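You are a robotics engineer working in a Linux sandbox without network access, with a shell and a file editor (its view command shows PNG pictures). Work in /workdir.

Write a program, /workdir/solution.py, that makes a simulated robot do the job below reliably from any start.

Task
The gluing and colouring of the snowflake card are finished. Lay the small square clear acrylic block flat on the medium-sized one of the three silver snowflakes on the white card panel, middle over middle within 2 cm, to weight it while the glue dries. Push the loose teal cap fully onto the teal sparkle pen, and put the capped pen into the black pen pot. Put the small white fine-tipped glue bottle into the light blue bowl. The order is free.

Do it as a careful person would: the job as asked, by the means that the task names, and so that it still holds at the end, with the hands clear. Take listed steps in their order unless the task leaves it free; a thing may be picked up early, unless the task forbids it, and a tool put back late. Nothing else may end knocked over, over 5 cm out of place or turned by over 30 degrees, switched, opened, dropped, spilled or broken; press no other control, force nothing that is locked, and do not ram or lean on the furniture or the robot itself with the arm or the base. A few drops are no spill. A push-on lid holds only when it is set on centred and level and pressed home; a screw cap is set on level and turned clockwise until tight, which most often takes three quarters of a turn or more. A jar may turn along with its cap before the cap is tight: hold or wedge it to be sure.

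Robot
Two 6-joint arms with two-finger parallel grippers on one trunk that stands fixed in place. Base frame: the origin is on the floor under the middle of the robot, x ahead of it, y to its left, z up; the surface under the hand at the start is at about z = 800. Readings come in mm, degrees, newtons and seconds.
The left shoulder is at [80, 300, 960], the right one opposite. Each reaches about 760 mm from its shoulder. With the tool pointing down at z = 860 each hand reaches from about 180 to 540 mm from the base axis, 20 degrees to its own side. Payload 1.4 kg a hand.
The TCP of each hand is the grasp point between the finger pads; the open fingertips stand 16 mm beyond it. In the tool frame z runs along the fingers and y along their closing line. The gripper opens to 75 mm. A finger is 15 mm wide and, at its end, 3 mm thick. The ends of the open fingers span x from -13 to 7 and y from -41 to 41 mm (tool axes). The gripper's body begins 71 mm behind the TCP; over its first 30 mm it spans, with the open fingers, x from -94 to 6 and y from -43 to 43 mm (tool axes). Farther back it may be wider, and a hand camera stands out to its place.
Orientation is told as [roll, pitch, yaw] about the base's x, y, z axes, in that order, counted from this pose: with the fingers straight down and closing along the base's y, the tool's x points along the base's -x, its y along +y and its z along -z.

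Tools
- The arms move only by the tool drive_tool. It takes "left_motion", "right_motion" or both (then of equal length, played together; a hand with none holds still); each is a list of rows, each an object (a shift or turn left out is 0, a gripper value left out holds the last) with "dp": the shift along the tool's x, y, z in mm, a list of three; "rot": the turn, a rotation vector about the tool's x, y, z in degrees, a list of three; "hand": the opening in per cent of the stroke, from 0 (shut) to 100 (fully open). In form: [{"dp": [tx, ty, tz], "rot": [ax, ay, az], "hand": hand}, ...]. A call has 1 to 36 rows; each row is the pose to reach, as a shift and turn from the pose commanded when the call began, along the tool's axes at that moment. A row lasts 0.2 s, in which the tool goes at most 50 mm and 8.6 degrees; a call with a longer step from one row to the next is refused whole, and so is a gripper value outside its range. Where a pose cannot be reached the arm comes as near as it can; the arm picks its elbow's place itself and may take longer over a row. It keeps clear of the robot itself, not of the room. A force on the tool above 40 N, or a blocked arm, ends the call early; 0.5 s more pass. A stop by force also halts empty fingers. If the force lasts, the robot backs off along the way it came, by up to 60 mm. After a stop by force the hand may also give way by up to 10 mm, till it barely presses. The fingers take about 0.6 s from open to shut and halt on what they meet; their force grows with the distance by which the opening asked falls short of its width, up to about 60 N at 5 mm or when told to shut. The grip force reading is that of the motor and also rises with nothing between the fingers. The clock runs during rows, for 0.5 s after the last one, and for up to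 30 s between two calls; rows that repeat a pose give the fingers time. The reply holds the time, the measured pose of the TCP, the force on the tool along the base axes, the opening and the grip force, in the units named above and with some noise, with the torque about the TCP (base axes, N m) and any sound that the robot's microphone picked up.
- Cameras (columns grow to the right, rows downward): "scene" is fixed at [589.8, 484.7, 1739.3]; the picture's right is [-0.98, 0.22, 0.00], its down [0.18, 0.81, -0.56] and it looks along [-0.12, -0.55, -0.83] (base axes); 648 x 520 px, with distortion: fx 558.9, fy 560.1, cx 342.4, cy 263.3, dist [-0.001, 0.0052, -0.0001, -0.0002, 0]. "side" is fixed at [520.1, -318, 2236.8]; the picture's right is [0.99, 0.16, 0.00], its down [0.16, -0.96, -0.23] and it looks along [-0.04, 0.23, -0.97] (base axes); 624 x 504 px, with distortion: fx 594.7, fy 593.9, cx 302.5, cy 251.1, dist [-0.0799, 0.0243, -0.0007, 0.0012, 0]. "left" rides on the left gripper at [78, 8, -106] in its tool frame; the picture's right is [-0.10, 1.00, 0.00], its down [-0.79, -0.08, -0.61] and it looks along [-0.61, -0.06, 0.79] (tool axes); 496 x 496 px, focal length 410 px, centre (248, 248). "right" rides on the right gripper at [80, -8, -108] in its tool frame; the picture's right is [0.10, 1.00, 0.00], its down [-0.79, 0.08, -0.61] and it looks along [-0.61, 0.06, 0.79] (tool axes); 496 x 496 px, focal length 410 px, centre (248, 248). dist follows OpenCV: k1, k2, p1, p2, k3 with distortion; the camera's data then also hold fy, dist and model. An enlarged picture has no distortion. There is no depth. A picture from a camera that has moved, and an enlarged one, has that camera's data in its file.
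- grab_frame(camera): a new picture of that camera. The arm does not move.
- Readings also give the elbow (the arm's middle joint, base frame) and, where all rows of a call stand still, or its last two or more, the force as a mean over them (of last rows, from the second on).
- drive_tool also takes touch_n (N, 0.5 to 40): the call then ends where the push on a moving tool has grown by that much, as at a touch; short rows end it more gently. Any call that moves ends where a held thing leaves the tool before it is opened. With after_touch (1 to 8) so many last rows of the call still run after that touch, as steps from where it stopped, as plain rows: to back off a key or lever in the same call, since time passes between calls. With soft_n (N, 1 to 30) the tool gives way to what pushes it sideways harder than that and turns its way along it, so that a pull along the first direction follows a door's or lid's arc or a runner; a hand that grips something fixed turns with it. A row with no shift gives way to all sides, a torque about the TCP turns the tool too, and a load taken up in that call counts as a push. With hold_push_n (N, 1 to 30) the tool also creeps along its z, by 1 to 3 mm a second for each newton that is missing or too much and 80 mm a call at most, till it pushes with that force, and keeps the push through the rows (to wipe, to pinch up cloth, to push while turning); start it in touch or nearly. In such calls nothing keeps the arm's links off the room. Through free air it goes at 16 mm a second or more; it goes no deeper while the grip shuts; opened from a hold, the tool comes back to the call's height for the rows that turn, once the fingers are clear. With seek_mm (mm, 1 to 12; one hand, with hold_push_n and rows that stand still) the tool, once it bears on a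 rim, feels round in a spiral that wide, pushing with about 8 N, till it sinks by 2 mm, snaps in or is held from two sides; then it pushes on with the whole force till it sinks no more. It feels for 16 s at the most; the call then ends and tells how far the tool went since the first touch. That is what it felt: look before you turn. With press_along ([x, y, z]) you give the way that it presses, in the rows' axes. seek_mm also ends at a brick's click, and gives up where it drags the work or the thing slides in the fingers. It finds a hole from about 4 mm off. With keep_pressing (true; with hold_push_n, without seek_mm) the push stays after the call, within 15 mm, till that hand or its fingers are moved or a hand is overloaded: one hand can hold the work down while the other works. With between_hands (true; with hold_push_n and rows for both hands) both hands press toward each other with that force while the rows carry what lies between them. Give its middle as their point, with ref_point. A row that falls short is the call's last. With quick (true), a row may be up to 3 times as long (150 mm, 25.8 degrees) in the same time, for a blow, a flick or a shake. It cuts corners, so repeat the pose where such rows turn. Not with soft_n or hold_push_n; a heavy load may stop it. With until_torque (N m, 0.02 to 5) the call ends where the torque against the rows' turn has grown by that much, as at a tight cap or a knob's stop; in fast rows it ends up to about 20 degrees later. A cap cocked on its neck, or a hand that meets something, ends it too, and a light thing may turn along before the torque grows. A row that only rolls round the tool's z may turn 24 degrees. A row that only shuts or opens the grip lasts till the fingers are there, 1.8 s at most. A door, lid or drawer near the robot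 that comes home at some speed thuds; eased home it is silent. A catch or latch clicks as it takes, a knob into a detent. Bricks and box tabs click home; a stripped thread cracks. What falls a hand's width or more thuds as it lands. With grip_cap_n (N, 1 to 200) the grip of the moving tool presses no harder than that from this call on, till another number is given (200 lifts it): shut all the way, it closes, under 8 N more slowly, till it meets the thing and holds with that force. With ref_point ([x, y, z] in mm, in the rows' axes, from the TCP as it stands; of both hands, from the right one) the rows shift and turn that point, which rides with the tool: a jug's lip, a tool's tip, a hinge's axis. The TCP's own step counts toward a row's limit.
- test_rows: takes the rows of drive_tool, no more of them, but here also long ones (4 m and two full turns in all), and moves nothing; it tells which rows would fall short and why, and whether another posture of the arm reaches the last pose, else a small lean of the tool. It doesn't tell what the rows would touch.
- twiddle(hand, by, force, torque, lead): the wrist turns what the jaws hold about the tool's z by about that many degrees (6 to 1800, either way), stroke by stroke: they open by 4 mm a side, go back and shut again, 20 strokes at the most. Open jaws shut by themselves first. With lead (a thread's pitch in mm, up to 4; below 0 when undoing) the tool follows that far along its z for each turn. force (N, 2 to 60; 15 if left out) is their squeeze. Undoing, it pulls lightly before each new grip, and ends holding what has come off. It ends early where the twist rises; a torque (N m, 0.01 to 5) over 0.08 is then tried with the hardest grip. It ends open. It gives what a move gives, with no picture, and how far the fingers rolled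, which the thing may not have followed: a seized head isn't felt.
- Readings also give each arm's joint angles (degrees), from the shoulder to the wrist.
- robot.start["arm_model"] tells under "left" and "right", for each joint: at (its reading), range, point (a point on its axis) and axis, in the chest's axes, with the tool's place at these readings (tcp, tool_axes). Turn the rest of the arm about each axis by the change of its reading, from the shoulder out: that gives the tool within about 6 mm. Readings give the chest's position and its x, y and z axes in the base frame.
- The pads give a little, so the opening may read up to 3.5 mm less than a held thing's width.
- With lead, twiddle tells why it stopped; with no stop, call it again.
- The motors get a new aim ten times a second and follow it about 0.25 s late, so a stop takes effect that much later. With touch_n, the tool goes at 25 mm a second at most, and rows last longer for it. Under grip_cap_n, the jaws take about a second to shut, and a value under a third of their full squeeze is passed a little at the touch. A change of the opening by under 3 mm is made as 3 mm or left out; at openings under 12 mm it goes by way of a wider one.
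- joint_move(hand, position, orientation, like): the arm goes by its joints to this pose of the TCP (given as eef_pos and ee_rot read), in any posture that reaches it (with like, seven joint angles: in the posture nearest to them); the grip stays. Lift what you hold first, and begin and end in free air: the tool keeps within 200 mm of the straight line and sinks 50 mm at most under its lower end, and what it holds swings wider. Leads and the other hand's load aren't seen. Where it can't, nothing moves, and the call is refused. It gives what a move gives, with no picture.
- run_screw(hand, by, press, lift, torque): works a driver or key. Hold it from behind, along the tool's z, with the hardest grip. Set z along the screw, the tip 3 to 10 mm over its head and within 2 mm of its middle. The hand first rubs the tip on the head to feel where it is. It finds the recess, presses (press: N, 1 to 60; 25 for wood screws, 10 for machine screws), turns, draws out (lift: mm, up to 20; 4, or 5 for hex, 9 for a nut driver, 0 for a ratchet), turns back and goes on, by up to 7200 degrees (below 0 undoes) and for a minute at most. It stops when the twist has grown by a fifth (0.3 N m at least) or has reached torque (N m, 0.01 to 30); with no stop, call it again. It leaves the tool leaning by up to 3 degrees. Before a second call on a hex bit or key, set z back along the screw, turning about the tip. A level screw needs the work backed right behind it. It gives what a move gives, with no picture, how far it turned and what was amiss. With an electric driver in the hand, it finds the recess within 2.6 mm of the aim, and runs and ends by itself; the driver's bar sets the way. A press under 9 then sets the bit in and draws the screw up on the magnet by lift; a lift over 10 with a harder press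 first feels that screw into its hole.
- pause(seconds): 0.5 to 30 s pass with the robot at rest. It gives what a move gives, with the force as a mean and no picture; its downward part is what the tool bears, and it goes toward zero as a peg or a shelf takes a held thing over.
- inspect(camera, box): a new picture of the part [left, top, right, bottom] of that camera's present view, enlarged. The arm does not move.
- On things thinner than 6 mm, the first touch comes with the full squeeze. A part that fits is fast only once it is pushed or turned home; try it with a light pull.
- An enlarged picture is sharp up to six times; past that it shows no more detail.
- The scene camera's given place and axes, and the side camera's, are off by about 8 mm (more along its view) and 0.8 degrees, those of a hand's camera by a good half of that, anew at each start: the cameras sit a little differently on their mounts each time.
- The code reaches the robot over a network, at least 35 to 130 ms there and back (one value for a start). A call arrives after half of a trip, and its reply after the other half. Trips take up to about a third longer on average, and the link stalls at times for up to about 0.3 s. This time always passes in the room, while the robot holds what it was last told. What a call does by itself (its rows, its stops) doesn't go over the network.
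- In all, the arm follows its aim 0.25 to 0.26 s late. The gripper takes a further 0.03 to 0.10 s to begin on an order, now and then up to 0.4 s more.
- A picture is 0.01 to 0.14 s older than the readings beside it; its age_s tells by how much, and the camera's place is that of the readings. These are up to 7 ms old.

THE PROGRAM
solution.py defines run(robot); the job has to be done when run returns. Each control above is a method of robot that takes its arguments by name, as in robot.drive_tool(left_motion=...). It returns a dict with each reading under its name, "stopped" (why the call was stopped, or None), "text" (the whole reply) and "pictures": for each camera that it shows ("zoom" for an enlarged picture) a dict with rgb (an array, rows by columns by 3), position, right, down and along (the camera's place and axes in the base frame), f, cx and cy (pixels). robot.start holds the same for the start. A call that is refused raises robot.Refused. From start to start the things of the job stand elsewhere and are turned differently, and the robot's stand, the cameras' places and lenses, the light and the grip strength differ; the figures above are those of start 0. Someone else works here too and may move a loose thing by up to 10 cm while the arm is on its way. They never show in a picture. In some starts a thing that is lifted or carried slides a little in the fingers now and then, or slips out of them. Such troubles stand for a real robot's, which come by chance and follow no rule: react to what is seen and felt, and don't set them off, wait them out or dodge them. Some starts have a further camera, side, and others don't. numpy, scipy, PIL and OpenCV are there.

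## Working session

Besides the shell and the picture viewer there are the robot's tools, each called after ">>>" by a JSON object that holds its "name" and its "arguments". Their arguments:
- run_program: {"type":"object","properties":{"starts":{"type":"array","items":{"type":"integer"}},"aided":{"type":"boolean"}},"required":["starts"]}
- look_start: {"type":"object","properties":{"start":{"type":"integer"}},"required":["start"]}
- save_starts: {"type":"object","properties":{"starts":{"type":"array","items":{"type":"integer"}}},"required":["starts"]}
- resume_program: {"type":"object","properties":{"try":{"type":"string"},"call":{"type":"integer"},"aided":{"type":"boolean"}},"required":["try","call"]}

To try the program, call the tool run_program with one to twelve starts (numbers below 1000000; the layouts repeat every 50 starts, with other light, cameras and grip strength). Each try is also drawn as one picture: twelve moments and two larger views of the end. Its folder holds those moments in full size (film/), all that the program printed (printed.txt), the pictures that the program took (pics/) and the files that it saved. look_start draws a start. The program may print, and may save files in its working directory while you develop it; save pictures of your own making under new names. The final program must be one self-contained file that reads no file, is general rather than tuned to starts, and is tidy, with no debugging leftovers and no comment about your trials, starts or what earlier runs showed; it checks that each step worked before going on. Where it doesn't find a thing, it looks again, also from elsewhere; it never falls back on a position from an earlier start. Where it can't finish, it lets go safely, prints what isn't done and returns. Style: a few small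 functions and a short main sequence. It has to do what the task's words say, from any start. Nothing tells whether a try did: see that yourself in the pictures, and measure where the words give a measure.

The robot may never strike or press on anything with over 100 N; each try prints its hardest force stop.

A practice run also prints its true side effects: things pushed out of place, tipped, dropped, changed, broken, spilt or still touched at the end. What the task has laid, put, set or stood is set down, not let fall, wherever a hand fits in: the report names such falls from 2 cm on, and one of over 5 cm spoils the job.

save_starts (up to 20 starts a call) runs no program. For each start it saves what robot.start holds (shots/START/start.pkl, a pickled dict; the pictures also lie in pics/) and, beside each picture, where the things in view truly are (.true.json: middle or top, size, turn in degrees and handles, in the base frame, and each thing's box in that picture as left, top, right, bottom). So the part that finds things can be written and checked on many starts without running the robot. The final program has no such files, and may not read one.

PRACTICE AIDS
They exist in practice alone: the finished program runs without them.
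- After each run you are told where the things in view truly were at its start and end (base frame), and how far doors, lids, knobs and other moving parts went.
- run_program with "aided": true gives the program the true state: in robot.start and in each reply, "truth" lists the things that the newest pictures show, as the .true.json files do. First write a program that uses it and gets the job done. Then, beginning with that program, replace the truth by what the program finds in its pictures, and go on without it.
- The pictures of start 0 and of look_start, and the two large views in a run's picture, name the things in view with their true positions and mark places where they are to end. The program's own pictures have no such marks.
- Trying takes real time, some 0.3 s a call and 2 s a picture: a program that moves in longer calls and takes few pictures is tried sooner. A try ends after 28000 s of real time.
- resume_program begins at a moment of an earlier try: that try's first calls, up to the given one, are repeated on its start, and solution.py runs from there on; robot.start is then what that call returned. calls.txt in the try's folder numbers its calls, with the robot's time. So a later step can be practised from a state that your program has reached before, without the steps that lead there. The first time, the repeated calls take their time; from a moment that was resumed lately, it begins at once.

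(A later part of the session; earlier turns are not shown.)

View /workdir/v/k50.png

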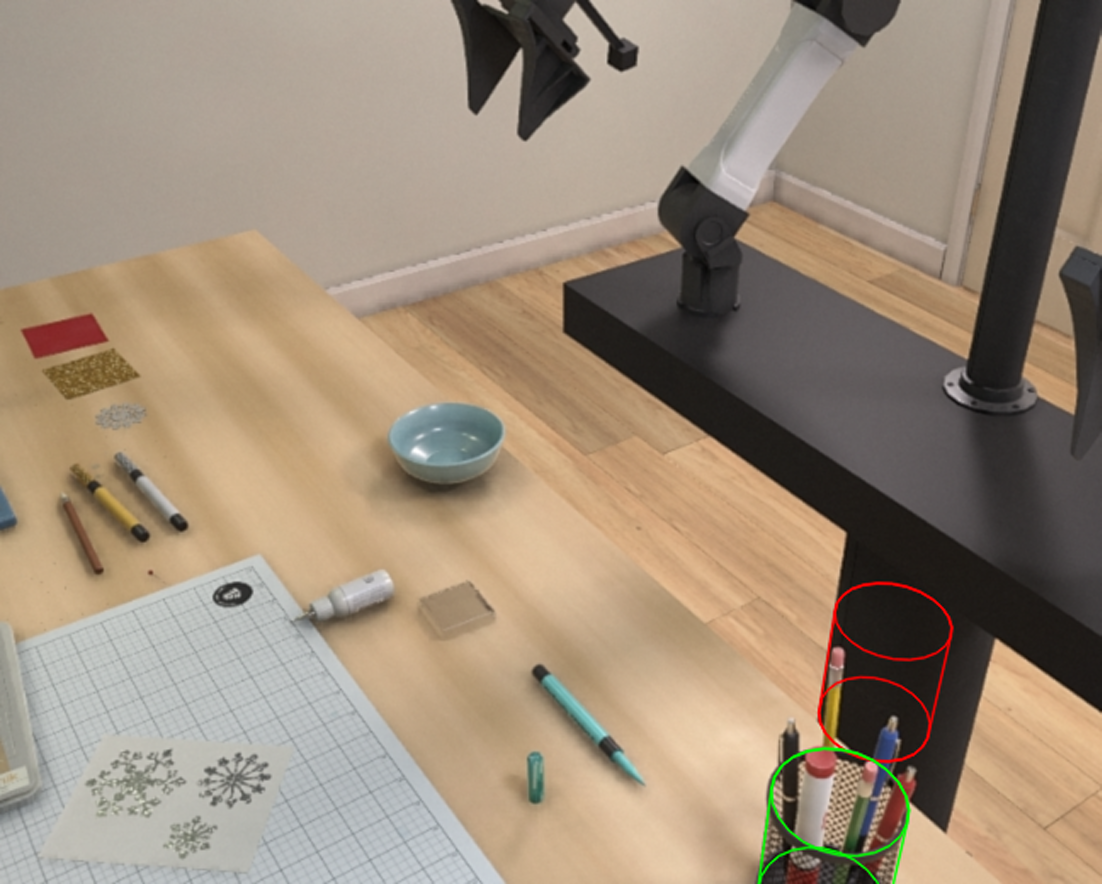

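```bash
cd /workdir; wc -l src/*.py; cat src/00_head.py src/10_geometry.py src/20_pictures.py
```

```text
   26 src/00_head.py
  110 src/10_geometry.py
  155 src/20_pictures.py
  226 src/25_things.py
  259 src/30_arm.py
   75 src/40_calib.py
  144 src/50_bench.py
  292 src/60_handling.py
  303 src/70_pen.py
   43 src/80_main.py
 1633 total
"""Weight the snowflake with the block, cap the teal pen and pot it, put the glue in the bowl.

Lengths are in mm and angles in degrees, in the base frame. A pose is (position, tool axes).
"""
from contextlib import suppress
from dataclasses import dataclass, replace
from functools import lru_cache
from itertools import cycle, islice, product

import cv2
import numpy as np
from scipy import ndimage, signal
from scipy.optimize import least_squares
from scipy.spatial.distance import cdist
from scipy.spatial.transform import Rotation

X, Y, Z = np.eye(3)
TABLE, MAT, CARD = 800.0, 803.0, 804.0
GRID_PITCH = 25.4
MAT_MIDDLE, MAT_HALF = np.array([47.0, -14.0, 0.0]), np.array([159.0, 216.0])  # from the snowflake


class Trouble(Exception):
    """A step did not work out."""


# ---------------------------------------------------------------- geometry

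SIDES = {"left": 1, "right": -1}
TOOL_DOWN = np.diag([-1.0, 1.0, -1.0])
LINKS = np.array([264.0, 252.24, 74.0])
FOREARM_BEND = 13.76
WRIST_TO_TCP = np.array([44.0, 0.0, 166.3])
JOINT_MIN = np.array([-148, -88, 2, -88, 2, -118])
JOINT_MAX = np.array([173, 118, 175, 88, 178, 118])
JOINT_STIFFNESS = np.array([80, 80, 80, 10, 10, 10])  # N m per radian


def unit(v):
    return v / np.linalg.norm(v)


def turn(vector):
    return cv2.Rodrigues(np.radians(vector, dtype=float))[0]


def turn_vector(matrix):
    return Rotation.from_matrix(matrix).as_rotvec(degrees=True)


def level(heading):
    return np.array([np.cos(np.radians(heading)), np.sin(np.radians(heading)), 0.0])


def bearing(v):
    return np.degrees(np.arctan2(v[1], v[0]))


def attitude(heading, pitch, roll=0.0):
    """Tool axes with the fingers pointing along heading, pitch degrees below level."""
    return turn(Z * heading) @ turn(Y * (pitch - 90)) @ turn(Z * roll) @ TOOL_DOWN


def compose(a, b):
    return a[0] + a[1] @ b[0], a[1] @ b[1]


def inverse(pose):
    return -pose[1].T @ pose[0], pose[1].T


def nudge(pose, step):
    """The pose after a shift and turn (six numbers) along its own axes."""
    return compose(pose, (step[:3], turn(step[3:])))


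def difference(a, b):
    """The step that nudges pose a onto pose b."""
    shift, axes = compose(inverse(a), b)
    return np.r_[shift, turn_vector(axes)]


def shifted(pose, shift):
    return pose[0] + shift, pose[1]


def placed(pose, points):
    return points @ pose[1].T + pose[0]


def turn_onto(a, b):
    """The shortest turn that takes direction a to direction b."""
    return Rotation.align_vectors([b], [a])[0].as_matrix()


def link_angles(q):
    return np.radians([q[1], q[1] + q[2] - FOREARM_BEND, q[1] + q[2] + q[3]])


def arm_points(side, q):
    """Elbow, wrist pitch joint and wrist yaw joint."""
    angles = link_angles(q)
    out, up = 20 + np.cumsum(LINKS * np.sin(angles)), np.cumsum(LINKS * np.cos(angles))
    return [60, 300 * side, 960] + np.outer(out, level(-side * q[0])) + np.outer(up, Z)


def forward(side, q):
    wrist = turn(Y * (q[1] + q[2] + q[3] - 180)) @ turn(X * side * (q[4] - 90)) @ turn(Z * side * q[5])
    axes = turn(Z * -side * q[0]) @ wrist @ TOOL_DOWN
    return arm_points(side, q)[2] + axes @ WRIST_TO_TCP, axes


def solve_joints(side, pose):
    """Joint angles for a pose, and the room (mm or degrees) left to the nearest limit."""
    wrist = pose[0] - pose[1] @ WRIST_TO_TCP - [60, 300 * side, 960]
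    swing = bearing(wrist)
    local = turn(Z * -swing) @ pose[1] @ TOOL_DOWN
    pitch, yaw, roll = bearing(local[::-2, 2]), -np.degrees(np.arcsin(local[1, 2])), bearing(local[1, 1::-1])
    out = np.hypot(*wrist[:2]) - 20 + LINKS[2] * np.sin(np.radians(pitch))
    up = wrist[2] + LINKS[2] * np.cos(np.radians(pitch))
    a, b, span = LINKS[0], LINKS[1], np.hypot(out, up)
    bend = np.arccos(np.clip((span**2 - a**2 - b**2) / (2 * a * b), -1, 1))
    shoulder = np.degrees(np.arctan2(out, up) - np.arctan2(b * np.sin(bend), a + b * np.cos(bend)))
    elbow = np.degrees(bend) + FOREARM_BEND
    q = np.array([-side * swing, shoulder, elbow, pitch + 180 - shoulder - elbow,
                  90 + side * yaw, side * roll])
    return q, min(a + b - span, *(q - JOINT_MIN), *(JOINT_MAX - q))


def yielding(side, pose, force):
    """How far, in degrees, each soft joint gives under a force at the TCP."""
    q = solve_joints(side, pose)[0]
    levers = np.array([forward(side, q + step)[0] - forward(side, q - step)[0] for step in 0.5 * np.eye(6)])
    return np.degrees(np.degrees(levers) / 1000 @ force / JOINT_STIFFNESS)


# ---------------------------------------------------------------- pictures

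def camera_pose(picture):
    axes = np.array([picture["right"], picture["down"], picture["along"]], float)
    return np.array(picture["position"], float), Rotation.from_matrix(axes.T).as_matrix()


@dataclass
class View:
    """A picture with its camera's corrected pose and its colour for the grey of the mat."""
    picture: dict
    pose: tuple
    grey: np.ndarray

    def nudged(self, step):
        return View(self.picture, nudge(self.pose, step), self.grey)

    def project(self, points):
        local = (points - self.pose[0]) @ self.pose[1]
        depth = np.maximum(local[..., 2], 1.0)
        x, y, p = local[..., 0] / depth, local[..., 1] / depth, self.picture
        k1, k2, p1, p2, k3 = p.get("dist", np.zeros(5))
        r2 = x * x + y * y
        gain = 1 + r2 * (k1 + r2 * (k2 + r2 * k3))
        u = x * gain + 2 * p1 * x * y + p2 * (r2 + 2 * x * x)
        v = y * gain + 2 * p2 * x * y + p1 * (r2 + 2 * y * y)
        return np.stack([p["cx"] + p["f"] * u, p["cy"] + p.get("fy", p["f"]) * v], axis=-1)

    def sample(self, points):
        """Log colours, relative to the mat, at a grid of points, and which of them are in view."""
        rgb = self.picture["rgb"]
        pixels = (self.project(points) - 0.5).astype(np.float32)
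        seen = ((pixels > 0) & (pixels < np.array(rgb.shape[1::-1]) - 1)).all(axis=-1)
        colour = cv2.remap(np.ascontiguousarray(rgb), pixels[..., 0], pixels[..., 1],
                           cv2.INTER_LINEAR, borderMode=cv2.BORDER_REPLICATE)
        return np.log((colour + 8.0) / (self.grey + 8.0)).astype(np.float32), seen


@dataclass
class Change(View):
    """A view that leaves out whatever an earlier one from the same place shows alike."""
    earlier: View

    def sample(self, points):
        colour, seen = super().sample(points)
        change = ndimage.gaussian_filter(abs(colour - self.earlier.sample(points)[0]).mean(axis=2), 1.5)
        return colour, seen & ndimage.binary_dilation(change > 0.05, iterations=2)


def patch(middle, half, step, along=X, across=Y):
    """A grid of points in a plane: columns run along the first direction, rows along the second."""
    u, v = (np.arange(-round(h / step), round(h / step) + 1) * step for h in np.broadcast_to(half, 2))
    return middle + u[None, :, None] * along + v[:, None, None] * across


def at_height(point, z):
    return np.array([point[0], point[1], z], float)


def teal(colour):
    return colour[..., 1] - colour[..., 0]


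def peak(score):
    return np.unravel_index(np.argmax(score), score.shape)


def averaged(image, kernel):
    return signal.fftconvolve(image, kernel / abs(kernel).sum(), "same")


def find_flake(view, near, half):
    """The medium silver snowflake: untinted spokes all round, out to 25 mm, then bare card."""
    points = patch(at_height(near, CARD), half, 1.0)
    colour, seen = view.sample(points)
    light = np.clip(160 + 50 * colour.mean(axis=2), 0, 255)
    ink = np.clip((light - cv2.medianBlur(light.astype(np.uint8), 41)) / 50, -0.2, 0.2) * seen
    y, x = np.mgrid[-31:32, -31:32]
    radius = np.hypot(x, y)
    disc, ring = (radius > 9) & (radius < 25), (radius > 27) & (radius < 31)
    star = disc * np.exp(12j * np.arctan2(y, x))
    spokes = np.maximum(abs(averaged(ink, star)), abs(averaged(abs(ink), star)))
    inside, beyond = averaged(abs(ink), disc) + 0.01, averaged(abs(ink), ring)
    tint = averaged(teal(colour), disc) - averaged(teal(colour), ring)
    score = spokes / np.sqrt(inside) * np.clip(1.3 - beyond / inside, 0, 1) * np.clip(1.5 - 30 * tint, 0, 1)
    return points[peak(score)], score.max()


def grid_crossings(view, near):
    """Where the heavy lines of the mat's inch grid seem to cross."""
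    points = patch(at_height(near, MAT), 200, 0.5)
    colour, seen = view.sample(points)
    light = colour.mean(axis=2)
    ridges = [ndimage.gaussian_filter(light, sigma, order=order)
              for sigma, order in (((2.0, 9), (2, 0)), ((9, 2.0), (0, 2)))]
    score = np.minimum(*ridges) * ndimage.minimum_filter(seen, 25)
    return points[(score == ndimage.maximum_filter(score, 61)) & (score > 0.001)]


def fit_lattice(points):
    """The mapping from the points to grid cells that most of them agree with, and those points."""
    best = None, np.zeros(len(points), bool)
    seeds = points[np.argsort(np.linalg.norm(points - np.median(points, axis=0), axis=1))[:20]]
    for seed, pitch in product(seeds, GRID_PITCH * np.array([0.8, 0.9, 1, 1.12, 1.25, 1.4])):
        mapping = np.vstack([np.c_[np.eye(2), -seed] / pitch, Z])
        for reach, slack in ((1.8, 0.2), (2.8, 0.15), (4, 0.1), (6, 0.08), (16, 0.06), (16, 0.04)):
            cells = cv2.perspectiveTransform(points[None], mapping)[0]
            good = (abs(cells - cells.round()).max(axis=1) < slack) & (np.linalg.norm(cells, axis=1) < reach)
            if good.sum() < 6 or min(np.ptp(cells[good].round(), axis=0)) < 1:
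                break
            if reach < 4:
                known = np.c_[points[good], np.ones(good.sum())]
                mapping[:2] = np.linalg.lstsq(known, cells[good].round(), rcond=None)[0].T
            else:
                mapping = cv2.findHomography(points[good], cells[good].round())[0]
            if mapping is None:
                break
        else:
            best = max(best, (mapping, good), key=lambda fit: fit[1].sum())
    return best


def pose_over_mat(view, near):
    """The camera's pose in the axes of the mat's grid, counted from the snowflake, or None."""
    crossings = grid_crossings(view, near)
    mapping, good = fit_lattice(crossings[:, :2]) if len(crossings) else (None, [])
    if sum(good) < 20:
        return None
    cells = cv2.perspectiveTransform(np.vstack([near, crossings[good]])[None, :, :2], mapping)[0]
    marks = at_height(near, MAT) + np.c_[(cells[1:].round() - cells[0]) * GRID_PITCH, np.zeros(sum(good))]
    pixels = view.project(crossings[good])
    fit = least_squares(lambda step: (view.nudged(step).project(marks) - pixels).ravel(),
                        np.zeros(6), loss="soft_l1", f_scale=0.5)
    flake, score = find_flake(view.nudged(fit.x), near, 110)
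    return shifted(nudge(view.pose, fit.x), -flake) if score > 0.06 else None


def mat_colour(view, flake):
    colour, seen = view.sample(patch(at_height(flake, MAT), 90, 3.0))
    return np.exp(np.median(colour[seen], axis=0)) * (view.grey + 8) - 8


def fingertip_pixels(pictures):
    """The tips of the open fingers, which alone stay dark in all of a hand camera's pictures."""
    light = np.max([p["rgb"] for p in pictures], axis=(0, 3)).astype(np.float32)
    tips = []
    for left in (90, 290):
        window = cv2.GaussianBlur(light, (0, 0), 0.8)[160:320, left:left + 120]
        limit = (np.percentile(window[-30:], 15) + np.median(window[:25])) / 2
        labels = ndimage.label(window < limit)[0]
        rows, columns = np.nonzero(labels == np.argmax(np.bincount(labels[-1])[1:]) + 1)
        tips.append([left + columns[rows <= rows.min() + 3].mean() + 0.5, 160 + rows.min()])
    return np.array(tips)
```

```bash
cd /workdir; cat src/25_things.py
```

```text
# ---------------------------------------------------------------- the things and how they look

def ramp(value, low, high):
    return np.clip((value - low) / (high - low), 0, 1)


def vivid(colour):
    return ramp(teal(colour), 0.12, 0.32) * ramp(abs(colour[..., 2] - colour[..., 1] + 0.06), 0.28, 0.14)


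def vivid_end(colour):
    """The pen's nib or cap is tested apart from its barrel, which looks the same both ways round."""
    return 0.35 + 0.65 * vivid(colour)


def shade(colour):
    """How much darker than most of its surroundings a colour is."""
    light = colour.mean(axis=2)
    return np.percentile(light, 70) - light


def dull(colour):
    return 1 - vivid(colour)


def black(colour):
    return ramp(shade(colour), 0.15, 0.7) * dull(colour)


def red(colour):
    return ramp(-teal(colour), 0.4, 0.8)


def white(colour):
    neutral = ramp(abs(colour[..., 0] - colour[..., 2] - 0.02), 0.26, 0.1) * ramp(teal(colour), 0.15, 0.05)
    return neutral * ramp(colour.mean(axis=2), -0.9, -0.6)


def pale_blue(colour):
    return ramp(abs(teal(colour) - 0.19), 0.18, 0.06)


def clear(colour):
    return ramp(teal(colour), 0.2, 0.1) * ramp(colour.mean(axis=2), -1.2, -0.9)


def any_colour(colour):
    return np.ones(colour.shape[:2])


def rod(*rings):
    """Points of a round body along x, from (x, radius) pairs."""
    return np.array([x * X + np.roll(radius * level(a), 1) for x, radius in rings for a in range(0, 360, 15)])


def post(*rings):
    """The same, along z."""
    return np.roll(rod(*rings), -1, axis=1)


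def slab(half, *heights):
    return np.array(list(product((-half, half), (-half, half), heights)), float)


@dataclass(eq=False)
class Shape:
    """Convex parts, each with a test of its colour, round an origin so high over the table."""
    name: str
    height: float
    parts: list
    turns: range  # the headings in which it looks different
    enough: float  # the score from which it counts as seen
    squeeze: float = 30  # newtons

    def points(self):
        return np.vstack([points for points, _ in self.parts])

    def width(self):
        return np.ptp(self.points()[:, 1])


PEN_BUTT, PEN_SHOULDER, PEN_TIP, CAP_HALF, PEN_WIDTH = -70.0, 36.5, 70.0, 20.0, 11.0
BARREL = [(rod((PEN_BUTT, 5.3), (-54, 5.5)), black), (rod((-54, 5.5), (20.5, 5.5)), vivid),
          (rod((20.5, 5.5), (35.5, 5.5)), black)]
NIB = [(rod((35.5, 5.5), (PEN_SHOULDER, 5.5)), vivid), (rod((PEN_SHOULDER, 3.3), (53, 3.1), (PEN_TIP, 0.2)), vivid_end)]
SLEEVE = rod((-CAP_HALF, 4.5), (1.5 - CAP_HALF, 5.3), (CAP_HALF, 5.3))  # its mouth is toward +x
PEN = Shape("pen", 5.5, BARREL + NIB, range(0, 360, 5), 0.3)
PEN_POINT = Shape("pen", 5.5, [(rod((-5, 5.5), (20.5, 5.5)), vivid), BARREL[2], *NIB], PEN.turns, 0.15)
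CAPPED_PEN = Shape("pen", 5.5, BARREL + [((PEN_SHOULDER + CAP_HALF) * X - SLEEVE, vivid_end)], range(0, 360, 5), 0.3)
CAP = Shape("cap", 5.3, [(SLEEVE, vivid), (rod((CAP_HALF, 3.7)), any_colour)], range(0, 360, 12), 0.3, 35)
MOUTH = Shape("cap", 5.3, [(rod((CAP_HALF - 0.1, 5.3)), vivid), CAP.parts[1]], range(1), 0.2)
STANDING_CAP = Shape("cap", CAP_HALF, [(SLEEVE @ turn(Y * 90).T, vivid)], range(1), 0.3, 35)
BOTTLE = Shape("glue bottle", 12, [(rod((-27, 12), (20, 12), (27, 7)), white), (rod((27, 9), (41, 9)), white),
                                   (rod((41, 3.5), (60, 0.8)), any_colour)], range(0, 360, 10), 0.2, 12)
ON_EDGE = slab(23.6, -5, 5) @ turn(Y * 90)
BLOCK = Shape("block", 5, [(slab(23.6, -5, 5), clear), (slab(23.6, 5), clear)], range(0, 90, 6), 0.2)
STANDING_BLOCK = Shape("block", 23.6, [(ON_EDGE, clear), (ON_EDGE[ON_EDGE[:, 2] > 0], clear)], range(0, 180, 6), 0.2)
BOWL = Shape("bowl", 41, [(post((-41, 24), (-30, 39), (-16, 49), (0, 53)), any_colour),
                          (post((0, 53)), pale_blue)], range(1), 0.2)
POT = Shape("pen pot", 98, [(post((-98, 40), (0, 40)), black), (post((-98, 40), (-93, 40)), black),
                            (post((0, 40)), any_colour)], range(1), 0.1)
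MARKER = Shape("marker", 138, [(post((-6, 9), (0, 9)), red), (post((0, 9)), red)], range(1), 0.04)
POSTURES = {CAP.name: (STANDING_CAP, CAP), BLOCK.name: (BLOCK, STANDING_BLOCK)}


@dataclass(eq=False)
class Sighting:
    shape: Shape
    pose: tuple
    score: float = 0.0

    def posts(self):
        """Upright cylinders (x, y, radius, top) that cover it."""
        if self.shape is POT:
            return np.array([[*self.pose[0][:2], 48, TABLE + 178]])
        points = self.shape.points()
        radius, top = points[:, 1].max(), self.pose[0][2] + points[:, 2].max()
        if self.shape is BLOCK:
            middles, radius = slab(16, 0) * [1, 1, 0], 10
            middles = np.vstack([middles, middles * X, middles * Y])
        else:
            middles = np.linspace(points[:, 0].min() + radius, points[:, 0].max() - radius, 12)[:, None] * X
        return np.array([[x, y, radius, top] for x, y, _ in placed(self.pose, middles)])


def edge_field(image):
    """Each pixel's edge direction, as the cosine and sine of twice its angle, faded where it is weak."""
    dx, dy = (ndimage.gaussian_filter(image, (1.1, 1.1, 0), order=order) for order in ((0, 1, 0), (1, 0, 0)))
    field = np.dstack([(dx * dx - dy * dy).sum(axis=2), (2 * dx * dy).sum(axis=2)])
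    return field / ((dx * dx + dy * dy).sum(axis=2, keepdims=True) + 0.035**2)


def silhouettes(shape, pose, eye, plane):
    """The parts' outlines, as cast from the eye on the plane through the pose, the farthest first."""
    outlines = []
    for points, test in shape.parts:
        rays = placed(pose, points) - eye
        cast = eye + rays * ((pose[0] - eye) @ plane[2] / (rays @ plane[2]))[:, None] - pose[0]
        outlines.append((np.linalg.norm(rays.mean(axis=0)), cast @ plane[:2].T, test))
    return [outline[1:] for outline in sorted(outlines, key=lambda outline: -outline[0])]


def drawn(outlines, reach, step):
    """A picture of the outlines with one channel for each."""
    labels = np.zeros(2 * (2 * reach[::-1] + 1), np.uint8)
    for label, (points, _) in enumerate(outlines, 1):
        corners = np.rint(16 * (2 * (points / step + reach) + 0.5)).astype(np.int32)
        cv2.fillConvexPoly(labels, cv2.convexHull(corners), label, shift=4)
    return np.dstack([cv2.resize(np.float32(labels == label), None, fx=0.5, fy=0.5, interpolation=cv2.INTER_AREA)
                      for label in range(1, len(outlines) + 1)])


def match(view, shape, guess, half, step, turns, normal=Z, count=1):
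    """The best fits of a shape's edges and colours, shifted from the guess within a plane and turned in it."""
    across = unit(np.cross(normal, guess[1][:, 0]))
    plane = np.array([np.cross(across, normal), across, normal])
    options = [turn(normal * angle) @ guess[1] for angle in turns]
    outlines = [silhouettes(shape, (guess[0], axes), view.pose[0], plane) for axes in options]
    reach = np.max([abs(points).max(axis=0) for parts in outlines for points, _ in parts], axis=0)
    reach = (np.minimum(reach, 400) / step).astype(int) + 5
    places = patch(guess[0], half, step, *plane[:2])
    colour, seen = view.sample(patch(guess[0], (reach + np.array(places.shape[1::-1]) // 2) * step, step, *plane[:2]))
    edges = edge_field(colour) * seen[..., None]
    likeness = {test: np.float32(np.where(seen, test(colour), 0.9)) for _, test in shape.parts}
    scores, drawn_edges = [], []
    for parts in outlines:
        drawing = drawn(parts, reach, step)
        lines = edge_field(0.3 * drawing)
        score = cv2.matchTemplate(edges, lines / np.linalg.norm(lines, axis=2).sum(), cv2.TM_CCORR)
        for test, image in likeness.items():
            area = drawing[..., [test is own for _, own in parts]].sum(axis=2)
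            if area.sum() > 1:
                score *= cv2.matchTemplate(image, area / area.sum(), cv2.TM_CCORR)
        scores.append(score)
        drawn_edges.append(lines)
    best, which, found = np.max(scores, axis=0), np.argmax(scores, axis=0), []
    for _ in range(count):
        at = peak(best)
        whole = evenness(edges[at[0]:, at[1]:], drawn_edges[which[at]])
        found.append(Sighting(shape, (places[at], options[which[at]]), best[at] * whole))
        best[np.linalg.norm(places - places[at], axis=2) < 30] = 0
    return found


def evenness(edges, lines):
    """Near 1 if all four quarters of the drawn lines are seen alike, near 0 if one is missing."""
    weight = np.linalg.norm(lines, axis=2)
    agreement = (edges[:len(lines), :lines.shape[1]] * lines).sum(axis=2)
    (row, column), (rows, columns) = ndimage.center_of_mass(weight), np.indices(weight.shape)
    quarter = (2 * (rows > row) + (columns > column)).ravel()
    shares = np.bincount(quarter, agreement.ravel()) / (np.bincount(quarter, weight.ravel()) + 1e-3)
    return np.sqrt(np.clip(shares.min() / max(shares.mean(), 1e-3), 0.05, 1))


def on_table(shape, point, heading=0.0):
    return at_height(point, TABLE + shape.height), turn(Z * heading)


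def refine(view, sighting):
    turns = np.arange(-7, 8) if len(sighting.shape.turns) > 1 else [0]
    closer = match(view, sighting.shape, sighting.pose, 14, 1.0, turns)[0]
    final = match(view, closer.shape, closer.pose, 3, 0.5, np.multiply(turns, 0.25))[0]
    return Sighting(closer.shape, final.pose, closer.score)


def in_the_air(shape):
    """The shape with tests of its colours that hold against any background."""
    tests = {black: dull, vivid_end: vivid}
    return replace(shape, parts=[(points, tests.get(test, test)) for points, test in shape.parts])


def triangulate(views, pose, *shapes):
    """The pose of a pen or cap in the air, fitted in turn to the views that show it well, and their scores.

    There is one shape for all the views or one for each.
    """
    for half, step, angle in ((14, 0.7, 2.5), (7, 0.45, 1.0), (7, 0.35, 0.3)):
        scores = []
        for view, shape in zip(views, cycle(shapes)):
            turns = angle * np.arange(-4, 5) if len(shape.turns) > 1 else [0]
            found = match(view, in_the_air(shape), pose, half, step, turns, unit(view.pose[0] - pose[0]))[0]
            pose = found.pose if found.score > 0.22 else pose
            scores.append(found.score)
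    return pose, scores
```

```bash
cd /workdir; cat src/50_bench.py
```

```text
# ---------------------------------------------------------------- finding things

class Bench:
    """The robot at its table, and where it has last seen each thing."""

    def __init__(self, robot):
        readings = dict(robot.start)
        self.left, self.right = self.arms = [Arm(robot, name, readings) for name in SIDES]
        self.left.partner, self.right.partner = self.right, self.left
        self.cameras = [FixedCamera(robot, name) for name in ("scene", "side") if name in robot.start["pictures"]]
        self.seen, self.tiles, self.first_tiles = {}, {}, {}
        self.doubted = []  # sightings on which a grasp has failed
        self.regrips = 0  # how often the block was laid down to be taken anew
        self.flake = self.mat = None
        self.bare_pot = None  # the teal seen over the pot before the pen went in
        self.veers = cycle((0, 50, -50))  # each try at the pot goes to another side of its middle
        self.pen = PEN  # CAPPED_PEN once the cap has snapped on

    def pause(self, seconds):
        self.left.readings.update(self.left.robot.pause(seconds=seconds))

    def posts(self, *without):
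        return np.vstack([np.zeros((0, 4)), *(s.posts() for name, s in self.seen.items() if name not in without)])

    def park(self, showing=None):
        sights = [self.cameras[0].sight(showing)] if showing else []
        for arm in self.arms:
            arm.park(self.posts(), *sights)

    def lookouts(self):
        """Cameras with the table in view: first those in the room, then that of each free hand, held high."""
        yield from self.cameras
        for arm in self.arms:
            for (reach, pitch), swing in product(((330, 82), (440, 62)), (20, -15, -45)):
                pose = [60, 300 * arm.side, 1045] + reach * level(swing * arm.side), attitude(swing * arm.side, pitch)
                if not arm.held and arm.room(pose) > 3 and arm.clearance(pose, self.posts()) > 20:
                    arm.partner.park(self.posts())
                    arm.travel(pose, self.posts())
                    yield arm

    def grounded(self, guess):
        """The guess, raised if the mat lies under it."""
        lift = (CARD - TABLE) * (abs(guess.pose[0] - self.mat)[:2] < MAT_HALF).all()
        return replace(guess, pose=shifted(guess.pose, lift * Z))

    def hidden(self, camera, view, guess):
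        """Whether another thing is known to be at that place or in front of it, or an arm is in the way."""
        sight = np.vstack([at_height(guess.pose[0], TABLE), np.linspace(guess.pose[0], view.pose[0], 100)])
        sight = np.c_[sight, np.zeros(len(sight))]
        return (gap_to(sight, np.vstack([TRUNK, self.posts(guess.shape.name)])) < 2
                or any(gap_between(sight, arm.balls(arm.pose())) < 12 for arm in self.arms if arm is not camera))

    def guesses(self, camera, shapes):
        """The likeliest places for a thing on the part of the table that the arms reach, tile by tile.

        Any straight edge is like a standing block, so that is only looked for where the table has changed.
        """
        rough, whole = [], isinstance(camera, Arm) and look(camera)
        for tile in product(self.mat[0] + [-305, -85], self.mat[1] + [-390, -130, 130, 390]):
            key = camera, tile, self.left.readings["time"]
            corners = patch(at_height(tile, TABLE), 190, 190)
            view = self.tiles[key] = whole or self.tiles.get(key) or look(camera, corners)
            first = whole or camera.view(self.first_tiles.setdefault((camera, tile), view.picture))
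            for shape in shapes:
                shown = Change(view.picture, view.pose, view.grey, first) if shape is STANDING_BLOCK else view
                fits = match(shown, shape, on_table(shape, tile), (115, 130), 2.0, shape.turns, count=5)
                rough += [(self.grounded(guess), shown) for guess in fits]
        rough = [(guess, view) for guess, view in rough if not self.hidden(camera, view, guess)]
        rough.sort(key=lambda pair: -pair[0].score)
        return sorted((refine(view, guess) for guess, view in rough[:5]), key=lambda guess: -guess.score)

    def doubts(self, sighting):
        return sum(old.shape is sighting.shape and np.linalg.norm(old.pose[0] - sighting.pose[0]) < 15
                   for old in self.doubted)

    def belief(self, sighting):
        """Its score, less far out and for each grasp that failed there. A standing cap also looks like a lying one."""
        nearness = 1 - np.linalg.norm(sighting.pose[0] - self.mat + 250 * X) / 2000
        favour = 1.25 if sighting.shape is STANDING_CAP else 1
        return sighting.score * nearness * favour * 0.65 ** self.doubts(sighting)

    def search(self, shapes):
        """The likeliest place that an enlarged picture bears out. One camera after another looks, until it is sure."""
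        found = []
        for camera in self.lookouts():
            guesses = self.guesses(camera, shapes)
            checked = [inspect(camera, guess) for guess in guesses[:3]
                       if guess.score > max(0.5 * guess.shape.enough, 0.6 * guesses[0].score)]
            found += filter(None, checked)
            if any(self.belief(sighting) > 1.3 * sighting.shape.enough for sighting in found):
                break
        if not found:
            raise Trouble(f"the {shapes[0].name} is not to be seen")
        return max(found, key=self.belief)

    def find(self, shape):
        """Look for a thing, first where it was, and note its place."""
        self.park(self.seen.get(shape.name))
        last = self.seen.pop(shape.name, None)
        again = (inspect(camera, last) for camera in self.cameras if last and last not in self.doubted)
        found = next((now for now in again if now and now.score > 0.7 * last.score), None)
        self.seen[shape.name] = found or self.search(POSTURES.get(shape.name, (shape,)))
        return self.seen[shape.name]

    def check_in_place(self, thing):
        """It is Trouble if the cameras that have a free view of a thing no longer see it there."""
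        free = [camera for camera in self.cameras
                if all(gap_between(camera.sight(thing), arm.balls(arm.pose())) > -10 for arm in self.arms)]
        if free and not any(now and np.linalg.norm(now.pose[0] - thing.pose[0]) < 12
                            for now in (inspect(camera, thing) for camera in free)):
            raise Trouble(f"the {thing.shape.name} is no longer where it was seen")


def inspect(camera, guess):
    """The thing as an enlarged picture of the guessed place shows it, or None."""
    view = look(camera, placed(guess.pose, guess.shape.points()) + 25 * slab(1, 0)[:, None])
    found = refine(view, match(view, guess.shape, guess.pose, 16, 2.0, guess.shape.turns)[0])
    return found if found.score > found.shape.enough else None


def get_ready(bench):
    """Clear the view, find the card, calibrate arms and cameras on the mat and see where the things are."""
    for arm in bench.arms:
        arm.step(shifted(arm.pose(), Z * (TABLE + 190 - arm.pose()[0][2])), speed=120)
    bench.park()
    for camera in bench.lookouts():
        flake, score = find_flake(look(camera), [620, 0], (330, 400))
        if score > 0.055:
            bench.flake, bench.mat = flake, flake + MAT_MIDDLE
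            break
    else:
        raise Trouble("the snowflake card is not to be seen")
    for camera in bench.cameras:
        calibrate_fixed(camera, (flake, np.eye(3)))
    roughly = bench.find(POT).posts() + [0, 0, 20, 0]
    mat = calibrate(bench.arms, [survey_mat(arm, flake, roughly) for arm in bench.arms], flake)
    bench.flake, bench.mat = mat[0], mat[0] + MAT_MIDDLE
    for camera in bench.cameras:
        calibrate_fixed(camera, mat)
    for shape in (POT, BOWL, PEN, BOTTLE, BLOCK, CAP):
        with suppress(Trouble):
            bench.find(shape)
```

```bash
cd /workdir; cat src/70_pen.py src/80_main.py
```

```text
# ---------------------------------------------------------------- the pen and its cap

def pen_hold(along, angle):
    """The pen's pose in a hand that grips it at this point of its length, turned by this angle between the pads."""
    axes = turn(Y * angle)
    return PADS - along * axes[:, 0], axes


BY_BUTT, BY_CAP = pen_hold(-32, -82), pen_hold(66, 119)
ACROSS_FINGERS = {"left": pen_hold(20, 180), "right": pen_hold(-20, 0)}
CAP_ON_PEN = (PEN_SHOULDER + CAP_HALF) * X, turn(Y * 180)
NIB_LENGTH = PEN_TIP - PEN_SHOULDER
PEN_GAPE, RUN_UP = 36, 68


def backed(pose, away):
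    return nudge(pose, np.r_[away, 0, 0, 0])


def hold_options(arm, held, pen, away):
    """The hand's poses, rolled round the pen, that hold it at this pose and can go back by away."""
    for roll in range(0, 360, 15):
        pose = compose(nudge(pen, np.r_[0, 0, 0, X * roll]), inverse(held))
        q, room = solve_joints(arm.side, pose)
        if room > 8 and solve_joints(arm.side, backed(pose, away))[1] > 8:
            across = unit(np.cross(pen[1][:, 0], compose(pose, arm.mount)[0] - pen[0]))
            strain = max(abs(q[4] - 90) - (60 if arm.name == "left" else 35), 0)
            yield min(room, 20) / 2 - strain / 3 + 2 * np.cross(across, pen[1][:, 0])[2], pose, across


def meeting(bench, holds, aways, openings):
    """Poses in which both hands have the pen, each by its hold, and their cameras see it from two sides."""
    posts, pairs = bench.posts(), []
    for x, y, z, heading in product((0, 40), (-80, -40, 0, 40), (980, 1030, 1080), (50, 60, 70, 85)):
        pen = np.array([max(bench.mat[0] - 312, 400) + x, y, z]), turn(Z * heading)
        options = [list(hold_options(arm, held, pen, away)) for arm, held, away in zip(bench.arms, holds, aways)]
        pairs += [(a[0] + b[0] - 20 * (a[2] @ b[2]) ** 2 - z / 50, a[1], b[1]) for a, b in product(*options)]
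    for _, *poses in sorted(pairs, key=lambda pair: -pair[0]):
        hands = [placed(pose, hand_points(opening)) for pose, opening in zip(poses, openings)]
        stops = [(arm, backed(pose, away * t)) for arm, pose, away in zip(bench.arms, poses, aways) for t in (0, 1)]
        free = (arm.clearance(pose, posts) > 25 and arm.room(pose) > 6 for arm, pose in stops)
        if cdist(*hands).min() > 12 and all(free):
            return poses
    raise Trouble("the hands find no room to meet")


def pick_up_pen(bench):
    ways = [*product([0], range(70, 111, 10), (10, 25)), *product([180], (42, 50, 60, 70, 80, 90), (-20, -30))]
    grasps = [Grasp(bench.left, heading, pitch, along, -abs(pitch - 80) / 5) for heading, pitch, along in ways]
    pick_up(bench, bench.find(bench.pen), grasps)


def check_swing(arm, views, *shapes):
    """If all the views show the thing swung round between the pads, note that hold and have the step begin anew."""
    swings = [(PADS - turn(Y * angle) @ PADS, turn(Y * angle)) for angle in (-30, -20, -10, 10, 20, 30)]
    fits = [triangulate(views, compose(compose(arm.pose(), swing), arm.held.pose), *shapes) for swing in swings]
    pose, scores = max(fits, key=lambda fit: min(fit[1]))
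    if min(scores) > 0.22:
        arm.held.pose = compose(inverse(arm.pose()), pose)
        raise Trouble(f"the {arm.held.shape.name} has swung round in the {arm.name} hand")


def see_hold(arm, views, *shapes):
    """Correct how a hand holds the pen or its cap from views of it."""
    pose, scores = triangulate(views, arm.holding(), *shapes)
    if max(scores) < 0.22:
        check_swing(arm, views, *shapes)
    held = compose(inverse(arm.pose()), pose)
    if max(scores) < 0.1 or np.linalg.norm(placed(inverse(held), PADS)[1:]) > 15:
        raise Trouble(f"the {arm.held.shape.name} is not seen in the {arm.name} hand")
    arm.held.pose = held


def pass_pen(bench, giver, hold):
    """The other hand takes the pen, by this hold. The right hand is always the one nearer to the butt."""
    taker, order = giver.partner, slice(None, None, giver.side)
    poses = meeting(bench, (giver.held.pose, hold)[order], (-60 * Z, -80 * Z)[order], (PEN_WIDTH, PEN_GAPE)[order])
    giving, taking = poses[order]
    giver.travel(giving, bench.posts())
    taker.grip(PEN_GAPE)
    taker.travel(backed(taking, -80 * Z), bench.posts())
    see_hold(giver, (look(giver), look(taker)), giver.held.shape)
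    taking = in_line(compose(taking, hold), giver.holding(), hold)
    taker.slide(taking, (0.4, 0.8, 1), speed=50)
    taker.settle(taking)
    take_hold(taker, Sighting(giver.held.shape, giver.holding()), 200 if hold is BY_BUTT else CAP.squeeze)
    let_go(giver, -60 * giving[1][:, 2], extra=25)
    bench.park()


def in_line(present, wanted, held):
    """The hand's pose that takes a round thing, so held, from its present pose onto the wanted one's axis."""
    return compose((wanted[0], turn_onto(present[1][:, 0], wanted[1][:, 0]) @ present[1]), inverse(held))


def pick_up_cap(bench):
    """A standing cap has its mouth down. Of a lying one, the hand's camera sees the nearer end."""
    left, cap = bench.left, bench.find(CAP)
    if cap.shape is STANDING_CAP:
        ways = product(range(-90, 91, 10), (50, 56, 61, 70))
        pick_up(bench, cap, [Grasp(left, heading, pitch, 0, -abs(pitch - 61) / 2, 24) for heading, pitch in ways])
        left.held = Sighting(CAP, nudge(left.held.pose, np.r_[0, 0, 0, Y * 90]))
    else:
        ways = product((0, 180), (80, 85, 90))
        pick_up(bench, cap, [Grasp(left, heading, pitch, 0, -pitch / 5) for heading, pitch in ways])
        holds = left.held.pose, nudge(left.held.pose, np.r_[0, 0, 0, Y * 180])
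        far, near = sorted(holds, key=lambda held: held[1][0, 0])
        score, = triangulate([look(left)], compose(left.pose(), near), MOUTH)[1]
        left.held.pose = near if score > MOUTH.enough else far


def cap_offset(bench):
    """The way from the cap's seat on the pen to its mouth."""
    return placed(bench.left.holding(), CAP_HALF * X) - placed(bench.right.holding(), PEN_SHOULDER * X)


def see_pen_and_cap(bench):
    """The right camera sees the cap's mouth until the nib is there. So does the left, of a cap across its fingers."""
    left, right = bench.arms
    views, crosswise = (look(right), look(left)), abs(left.held.pose[1][2, 0]) < 0.5
    if np.linalg.norm(cap_offset(bench)) > NIB_LENGTH + 5:
        see_hold(left, views, MOUTH, MOUTH if crosswise else CAP)
    elif not crosswise:
        see_hold(left, views[1:], CAP)
    see_hold(right, views, PEN_POINT)


def face_pen_and_cap(bench):
    left, right = bench.arms
    holds = compose(left.held.pose, inverse(CAP_ON_PEN)), right.held.pose
    aways = 10 * holds[0][1][:, 0], -RUN_UP * holds[1][1][:, 0]
    poses = meeting(bench, holds, aways, (PEN_WIDTH, PEN_WIDTH))
    left.travel(poses[0], bench.posts())
    right.travel(backed(poses[1], aways[1]), bench.posts())


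def thread_pen_into_cap(bench):
    """Steer the nib into the cap by eye. The hand keeps creeping on, as its joints lag anew at each reversal."""
    left, right = bench.arms
    for _ in range(70):
        if np.linalg.norm(cap_offset(bench)) < NIB_LENGTH + 20:
            see_pen_and_cap(bench)
        offset, axis = cap_offset(bench), right.holding()[1][:, 0]
        gap = offset @ axis
        aside = offset - gap * axis
        miss = np.linalg.norm(aside)
        if gap < NIB_LENGTH + 3 and miss > (3.2 if gap > NIB_LENGTH - 4 else 7):
            right.shift((gap - RUN_UP) * axis)
            seat = compose(left.holding(), inverse(CAP_ON_PEN))
            right.step(in_line(right.holding(), backed(seat, -RUN_UP * X), right.held.pose))
        elif gap < 4:
            return
        else:
            right.shift(0.7 * aside + min(gap - 1, np.interp(miss, (1.5, 4), (4.5, 2))) * axis)
    raise Trouble("the nib does not go into the cap")


def press_together(bench, forces):
    """Aim each joint past its place by just what it yields, so that the hands push without shifting."""
    axis, motions = bench.right.holding()[1][:, 0], {}
    for arm in bench.arms:
        q = solve_joints(arm.side, arm.read_pose())[0]
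        give = yielding(arm.side, arm.read_pose(), -arm.side * axis)
        aims = [forward(arm.side, q + give * force) for force in forces]
        motions[arm.name + "_motion"] = [as_row(difference(aims[0], aim)) for aim in aims[1:]]
    bench.left.readings.update(bench.left.robot.drive_tool(**motions))
    return "snap" in bench.left.readings["text"]


def push_cap_home(bench):
    """Press harder and harder until the cap is heard to snap on, then ease off."""
    for force in range(5, 36, 5):
        snapped = press_together(bench, np.linspace(force - 5, force, 4))
        if snapped or bench.left.readings["stopped"]:
            break
    press_together(bench, np.linspace(force, 0, 10))
    if not snapped:
        raise Trouble("the cap does not snap on")


def hangs_from_fingers(arm):
    return bool(arm.held) and arm.held.shape is CAPPED_PEN and arm.held.pose[1][:, 0] @ BY_CAP[1][:, 0] > 0.93


def cap_pen(bench):
    """Cap the pen between the hands. The left hand keeps it if its hold suits the pot, else the right."""
    left, right = bench.arms
    face_pen_and_cap(bench)
    axis = right.holding()[1][:, 0]
    try:
        thread_pen_into_cap(bench)
        push_cap_home(bench)
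    except Trouble:
        right.shift(-RUN_UP * axis)
        raise
    with suppress(Trouble):
        see_pen_and_cap(bench)
    bench.pen = right.held.shape = CAPPED_PEN
    left.held = Sighting(CAPPED_PEN, compose(inverse(left.pose()), right.holding()))
    done = right if hangs_from_fingers(left) else left
    let_go(done, -70 * done.pose()[1][:, 2], extra=25)
    done.park(bench.posts())


def way_into_pot(arm, floor, free, heading):
    """Poses that lower the pen, each leaning it back only as far as the arm's reach needs, and what the way costs."""
    hinge, way, cost = level(bearing(floor - [60, 300 * arm.side, 0]) - 90), [], 0
    for height in np.linspace(200, 8, 13):
        butt = floor + height * Z + np.interp(height, (0, 130), (4, 11)) * free
        for lean in range(0, 31, 2):
            axes = turn(hinge * lean) @ turn(Z * heading) @ turn(Y * -90)
            pose = arm.carrying((butt - PEN_BUTT * axes[:, 0], axes))
            if arm.room(pose) > 6:
                break
        else:
            return np.inf, None
        way.append(pose)
        cost += lean / 8
    return cost + 12 * abs(pose[1][:, 1] @ free) + abs(solve_joints(arm.side, pose)[0][4] - 90) / 6, way


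def teal_over(pot, camera):
    """The area of teal that a camera sees over the pot's rim."""
    view = look(camera, placed(pot.pose, post((-20, 70), (70, 70))))
    middle = pot.pose[0] + 25 * Z
    return vivid(view.sample(patch(middle, 55, 1.0, view.pose[1][:, 0], view.pose[1][:, 1]))[0]).sum()


def pen_is_in_pot(bench):
    if bench.bare_pot is None or holder(bench, CAPPED_PEN):
        return False
    pot = bench.find(POT)
    return any(teal_over(pot, camera) > bare + 60 for camera, bare in zip(bench.cameras, bench.bare_pot))


def see_hanging_pen(bench):
    """Correct how the left hand holds the capped pen, from its own view and that of a camera in the room."""
    left = bench.left
    for camera in bench.cameras:
        views = look(left), look(camera, placed(left.holding(), CAPPED_PEN.points() * [1.2, 4, 4]))
        pose, scores = triangulate(views, left.holding(), CAPPED_PEN)
        if scores[-1] > 0.2:
            left.held.pose = compose(inverse(left.pose()), pose)
            return


def lower_pen(bench, pot, plan):
    """Follow the planned way down, aiming anew at two heights. If the pen is held up, lift it out again."""
    left, way = bench.left, plan()
    for stage in range(1, len(way)):
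        try:
            if stage in (1, 4):
                see_hanging_pen(bench)
                way = plan() or way
            if stage in (4, len(way) - 1):
                bench.check_in_place(pot)
            left.step(way[stage], speed=40)
            if left.pose()[0][2] > way[stage][0][2] + 13:
                raise Trouble("the pen is held up in the pot")
        except Trouble:
            for pose in way[stage - 1::-1]:
                left.step(pose)
            raise


def put_pen_in_pot(bench):
    """Lower the pen butt first into the free middle of the pot, past the thick marker that stands near it."""
    left, pot = bench.left, bench.find(POT)
    floor = at_height(pot.pose[0], MAT)
    view = look(bench.cameras[0], placed(pot.pose, post((-20, 50), (60, 50))))
    marker = match(view, MARKER, on_table(MARKER, floor), 22, 1.0, [0])[0]
    free = level(bearing(floor - marker.pose[0]) + next(bench.veers)) * (marker.score > MARKER.enough)
    heading = min(range(0, 360, 10), key=lambda heading: way_into_pot(left, floor, free, heading)[0])
    way = way_into_pot(left, floor, free, heading)[1]
    if not way:
        raise Trouble("the pen pot is out of reach")
    bare = [teal_over(pot, camera) for camera in bench.cameras]
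    left.travel(way[0], bench.posts())
    bench.bare_pot = bare
    lower_pen(bench, pot, lambda: way_into_pot(left, floor, free, heading)[1])
    let_go(left, 70 * Z, extra=6)
    if not pen_is_in_pot(bench):
        raise Trouble("the pen is not seen in the pot")


def cap_and_pot_pen(bench):
    left, right = bench.arms
    if pen_is_in_pot(bench):
        return
    if not hangs_from_fingers(left) and not right.held:
        if not holder(bench, bench.pen):
            empty_hands(bench)
            pick_up_pen(bench)
        pass_pen(bench, left, BY_BUTT)
    if bench.pen is PEN:
        if not left.held:
            pick_up_cap(bench)
        cap_pen(bench)
    if right.held:
        pass_pen(bench, right, BY_CAP)
    put_pen_in_pot(bench)


# ---------------------------------------------------------------- the whole job

def recover(bench):
    """After a mishap: note what has slipped out, free empty fingers and go back to the waiting places."""
    bench.pause(1)
    for arm in bench.arms:
        with suppress(Trouble):
            arm.check_hold()
    for arm in bench.arms:
        if not arm.held:
            arm.grip(arm.opening() + 16)
        if arm.pose()[0][2] < TABLE + 60:
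            arm.slide(shifted(arm.pose(), 50 * Z))
    bench.park()


def persist(bench, step):
    """Try a step until it is done or the same trouble has come four times. A repeat makes it start afresh."""
    troubles = []
    while True:
        try:
            step(bench)
            return True
        except Exception as trouble:
            print(f"Setback: {trouble}.")
            troubles.append(str(trouble))
        repeats = troubles.count(troubles[-1])
        give_up = repeats == 4 or len(troubles) == 12
        for remedy in (recover, empty_hands, recover) if give_up or repeats == 2 else (recover,):
            with suppress(Exception):
                remedy(bench)
        if give_up:
            return False


def run(robot):
    bench = Bench(robot)
    jobs = {"the glue bottle is not in the bowl": put_glue_in_bowl,
            "the pen is not capped and in the pot": cap_and_pot_pen,
            "the block is not on the snowflake": lay_block_on_flake}
    ready = persist(bench, get_ready)
    undone = [lack for lack, job in jobs.items() if not (ready and persist(bench, job))]
    print(f"Not done: {'; '.join(undone)}." if undone else "Done.")
```

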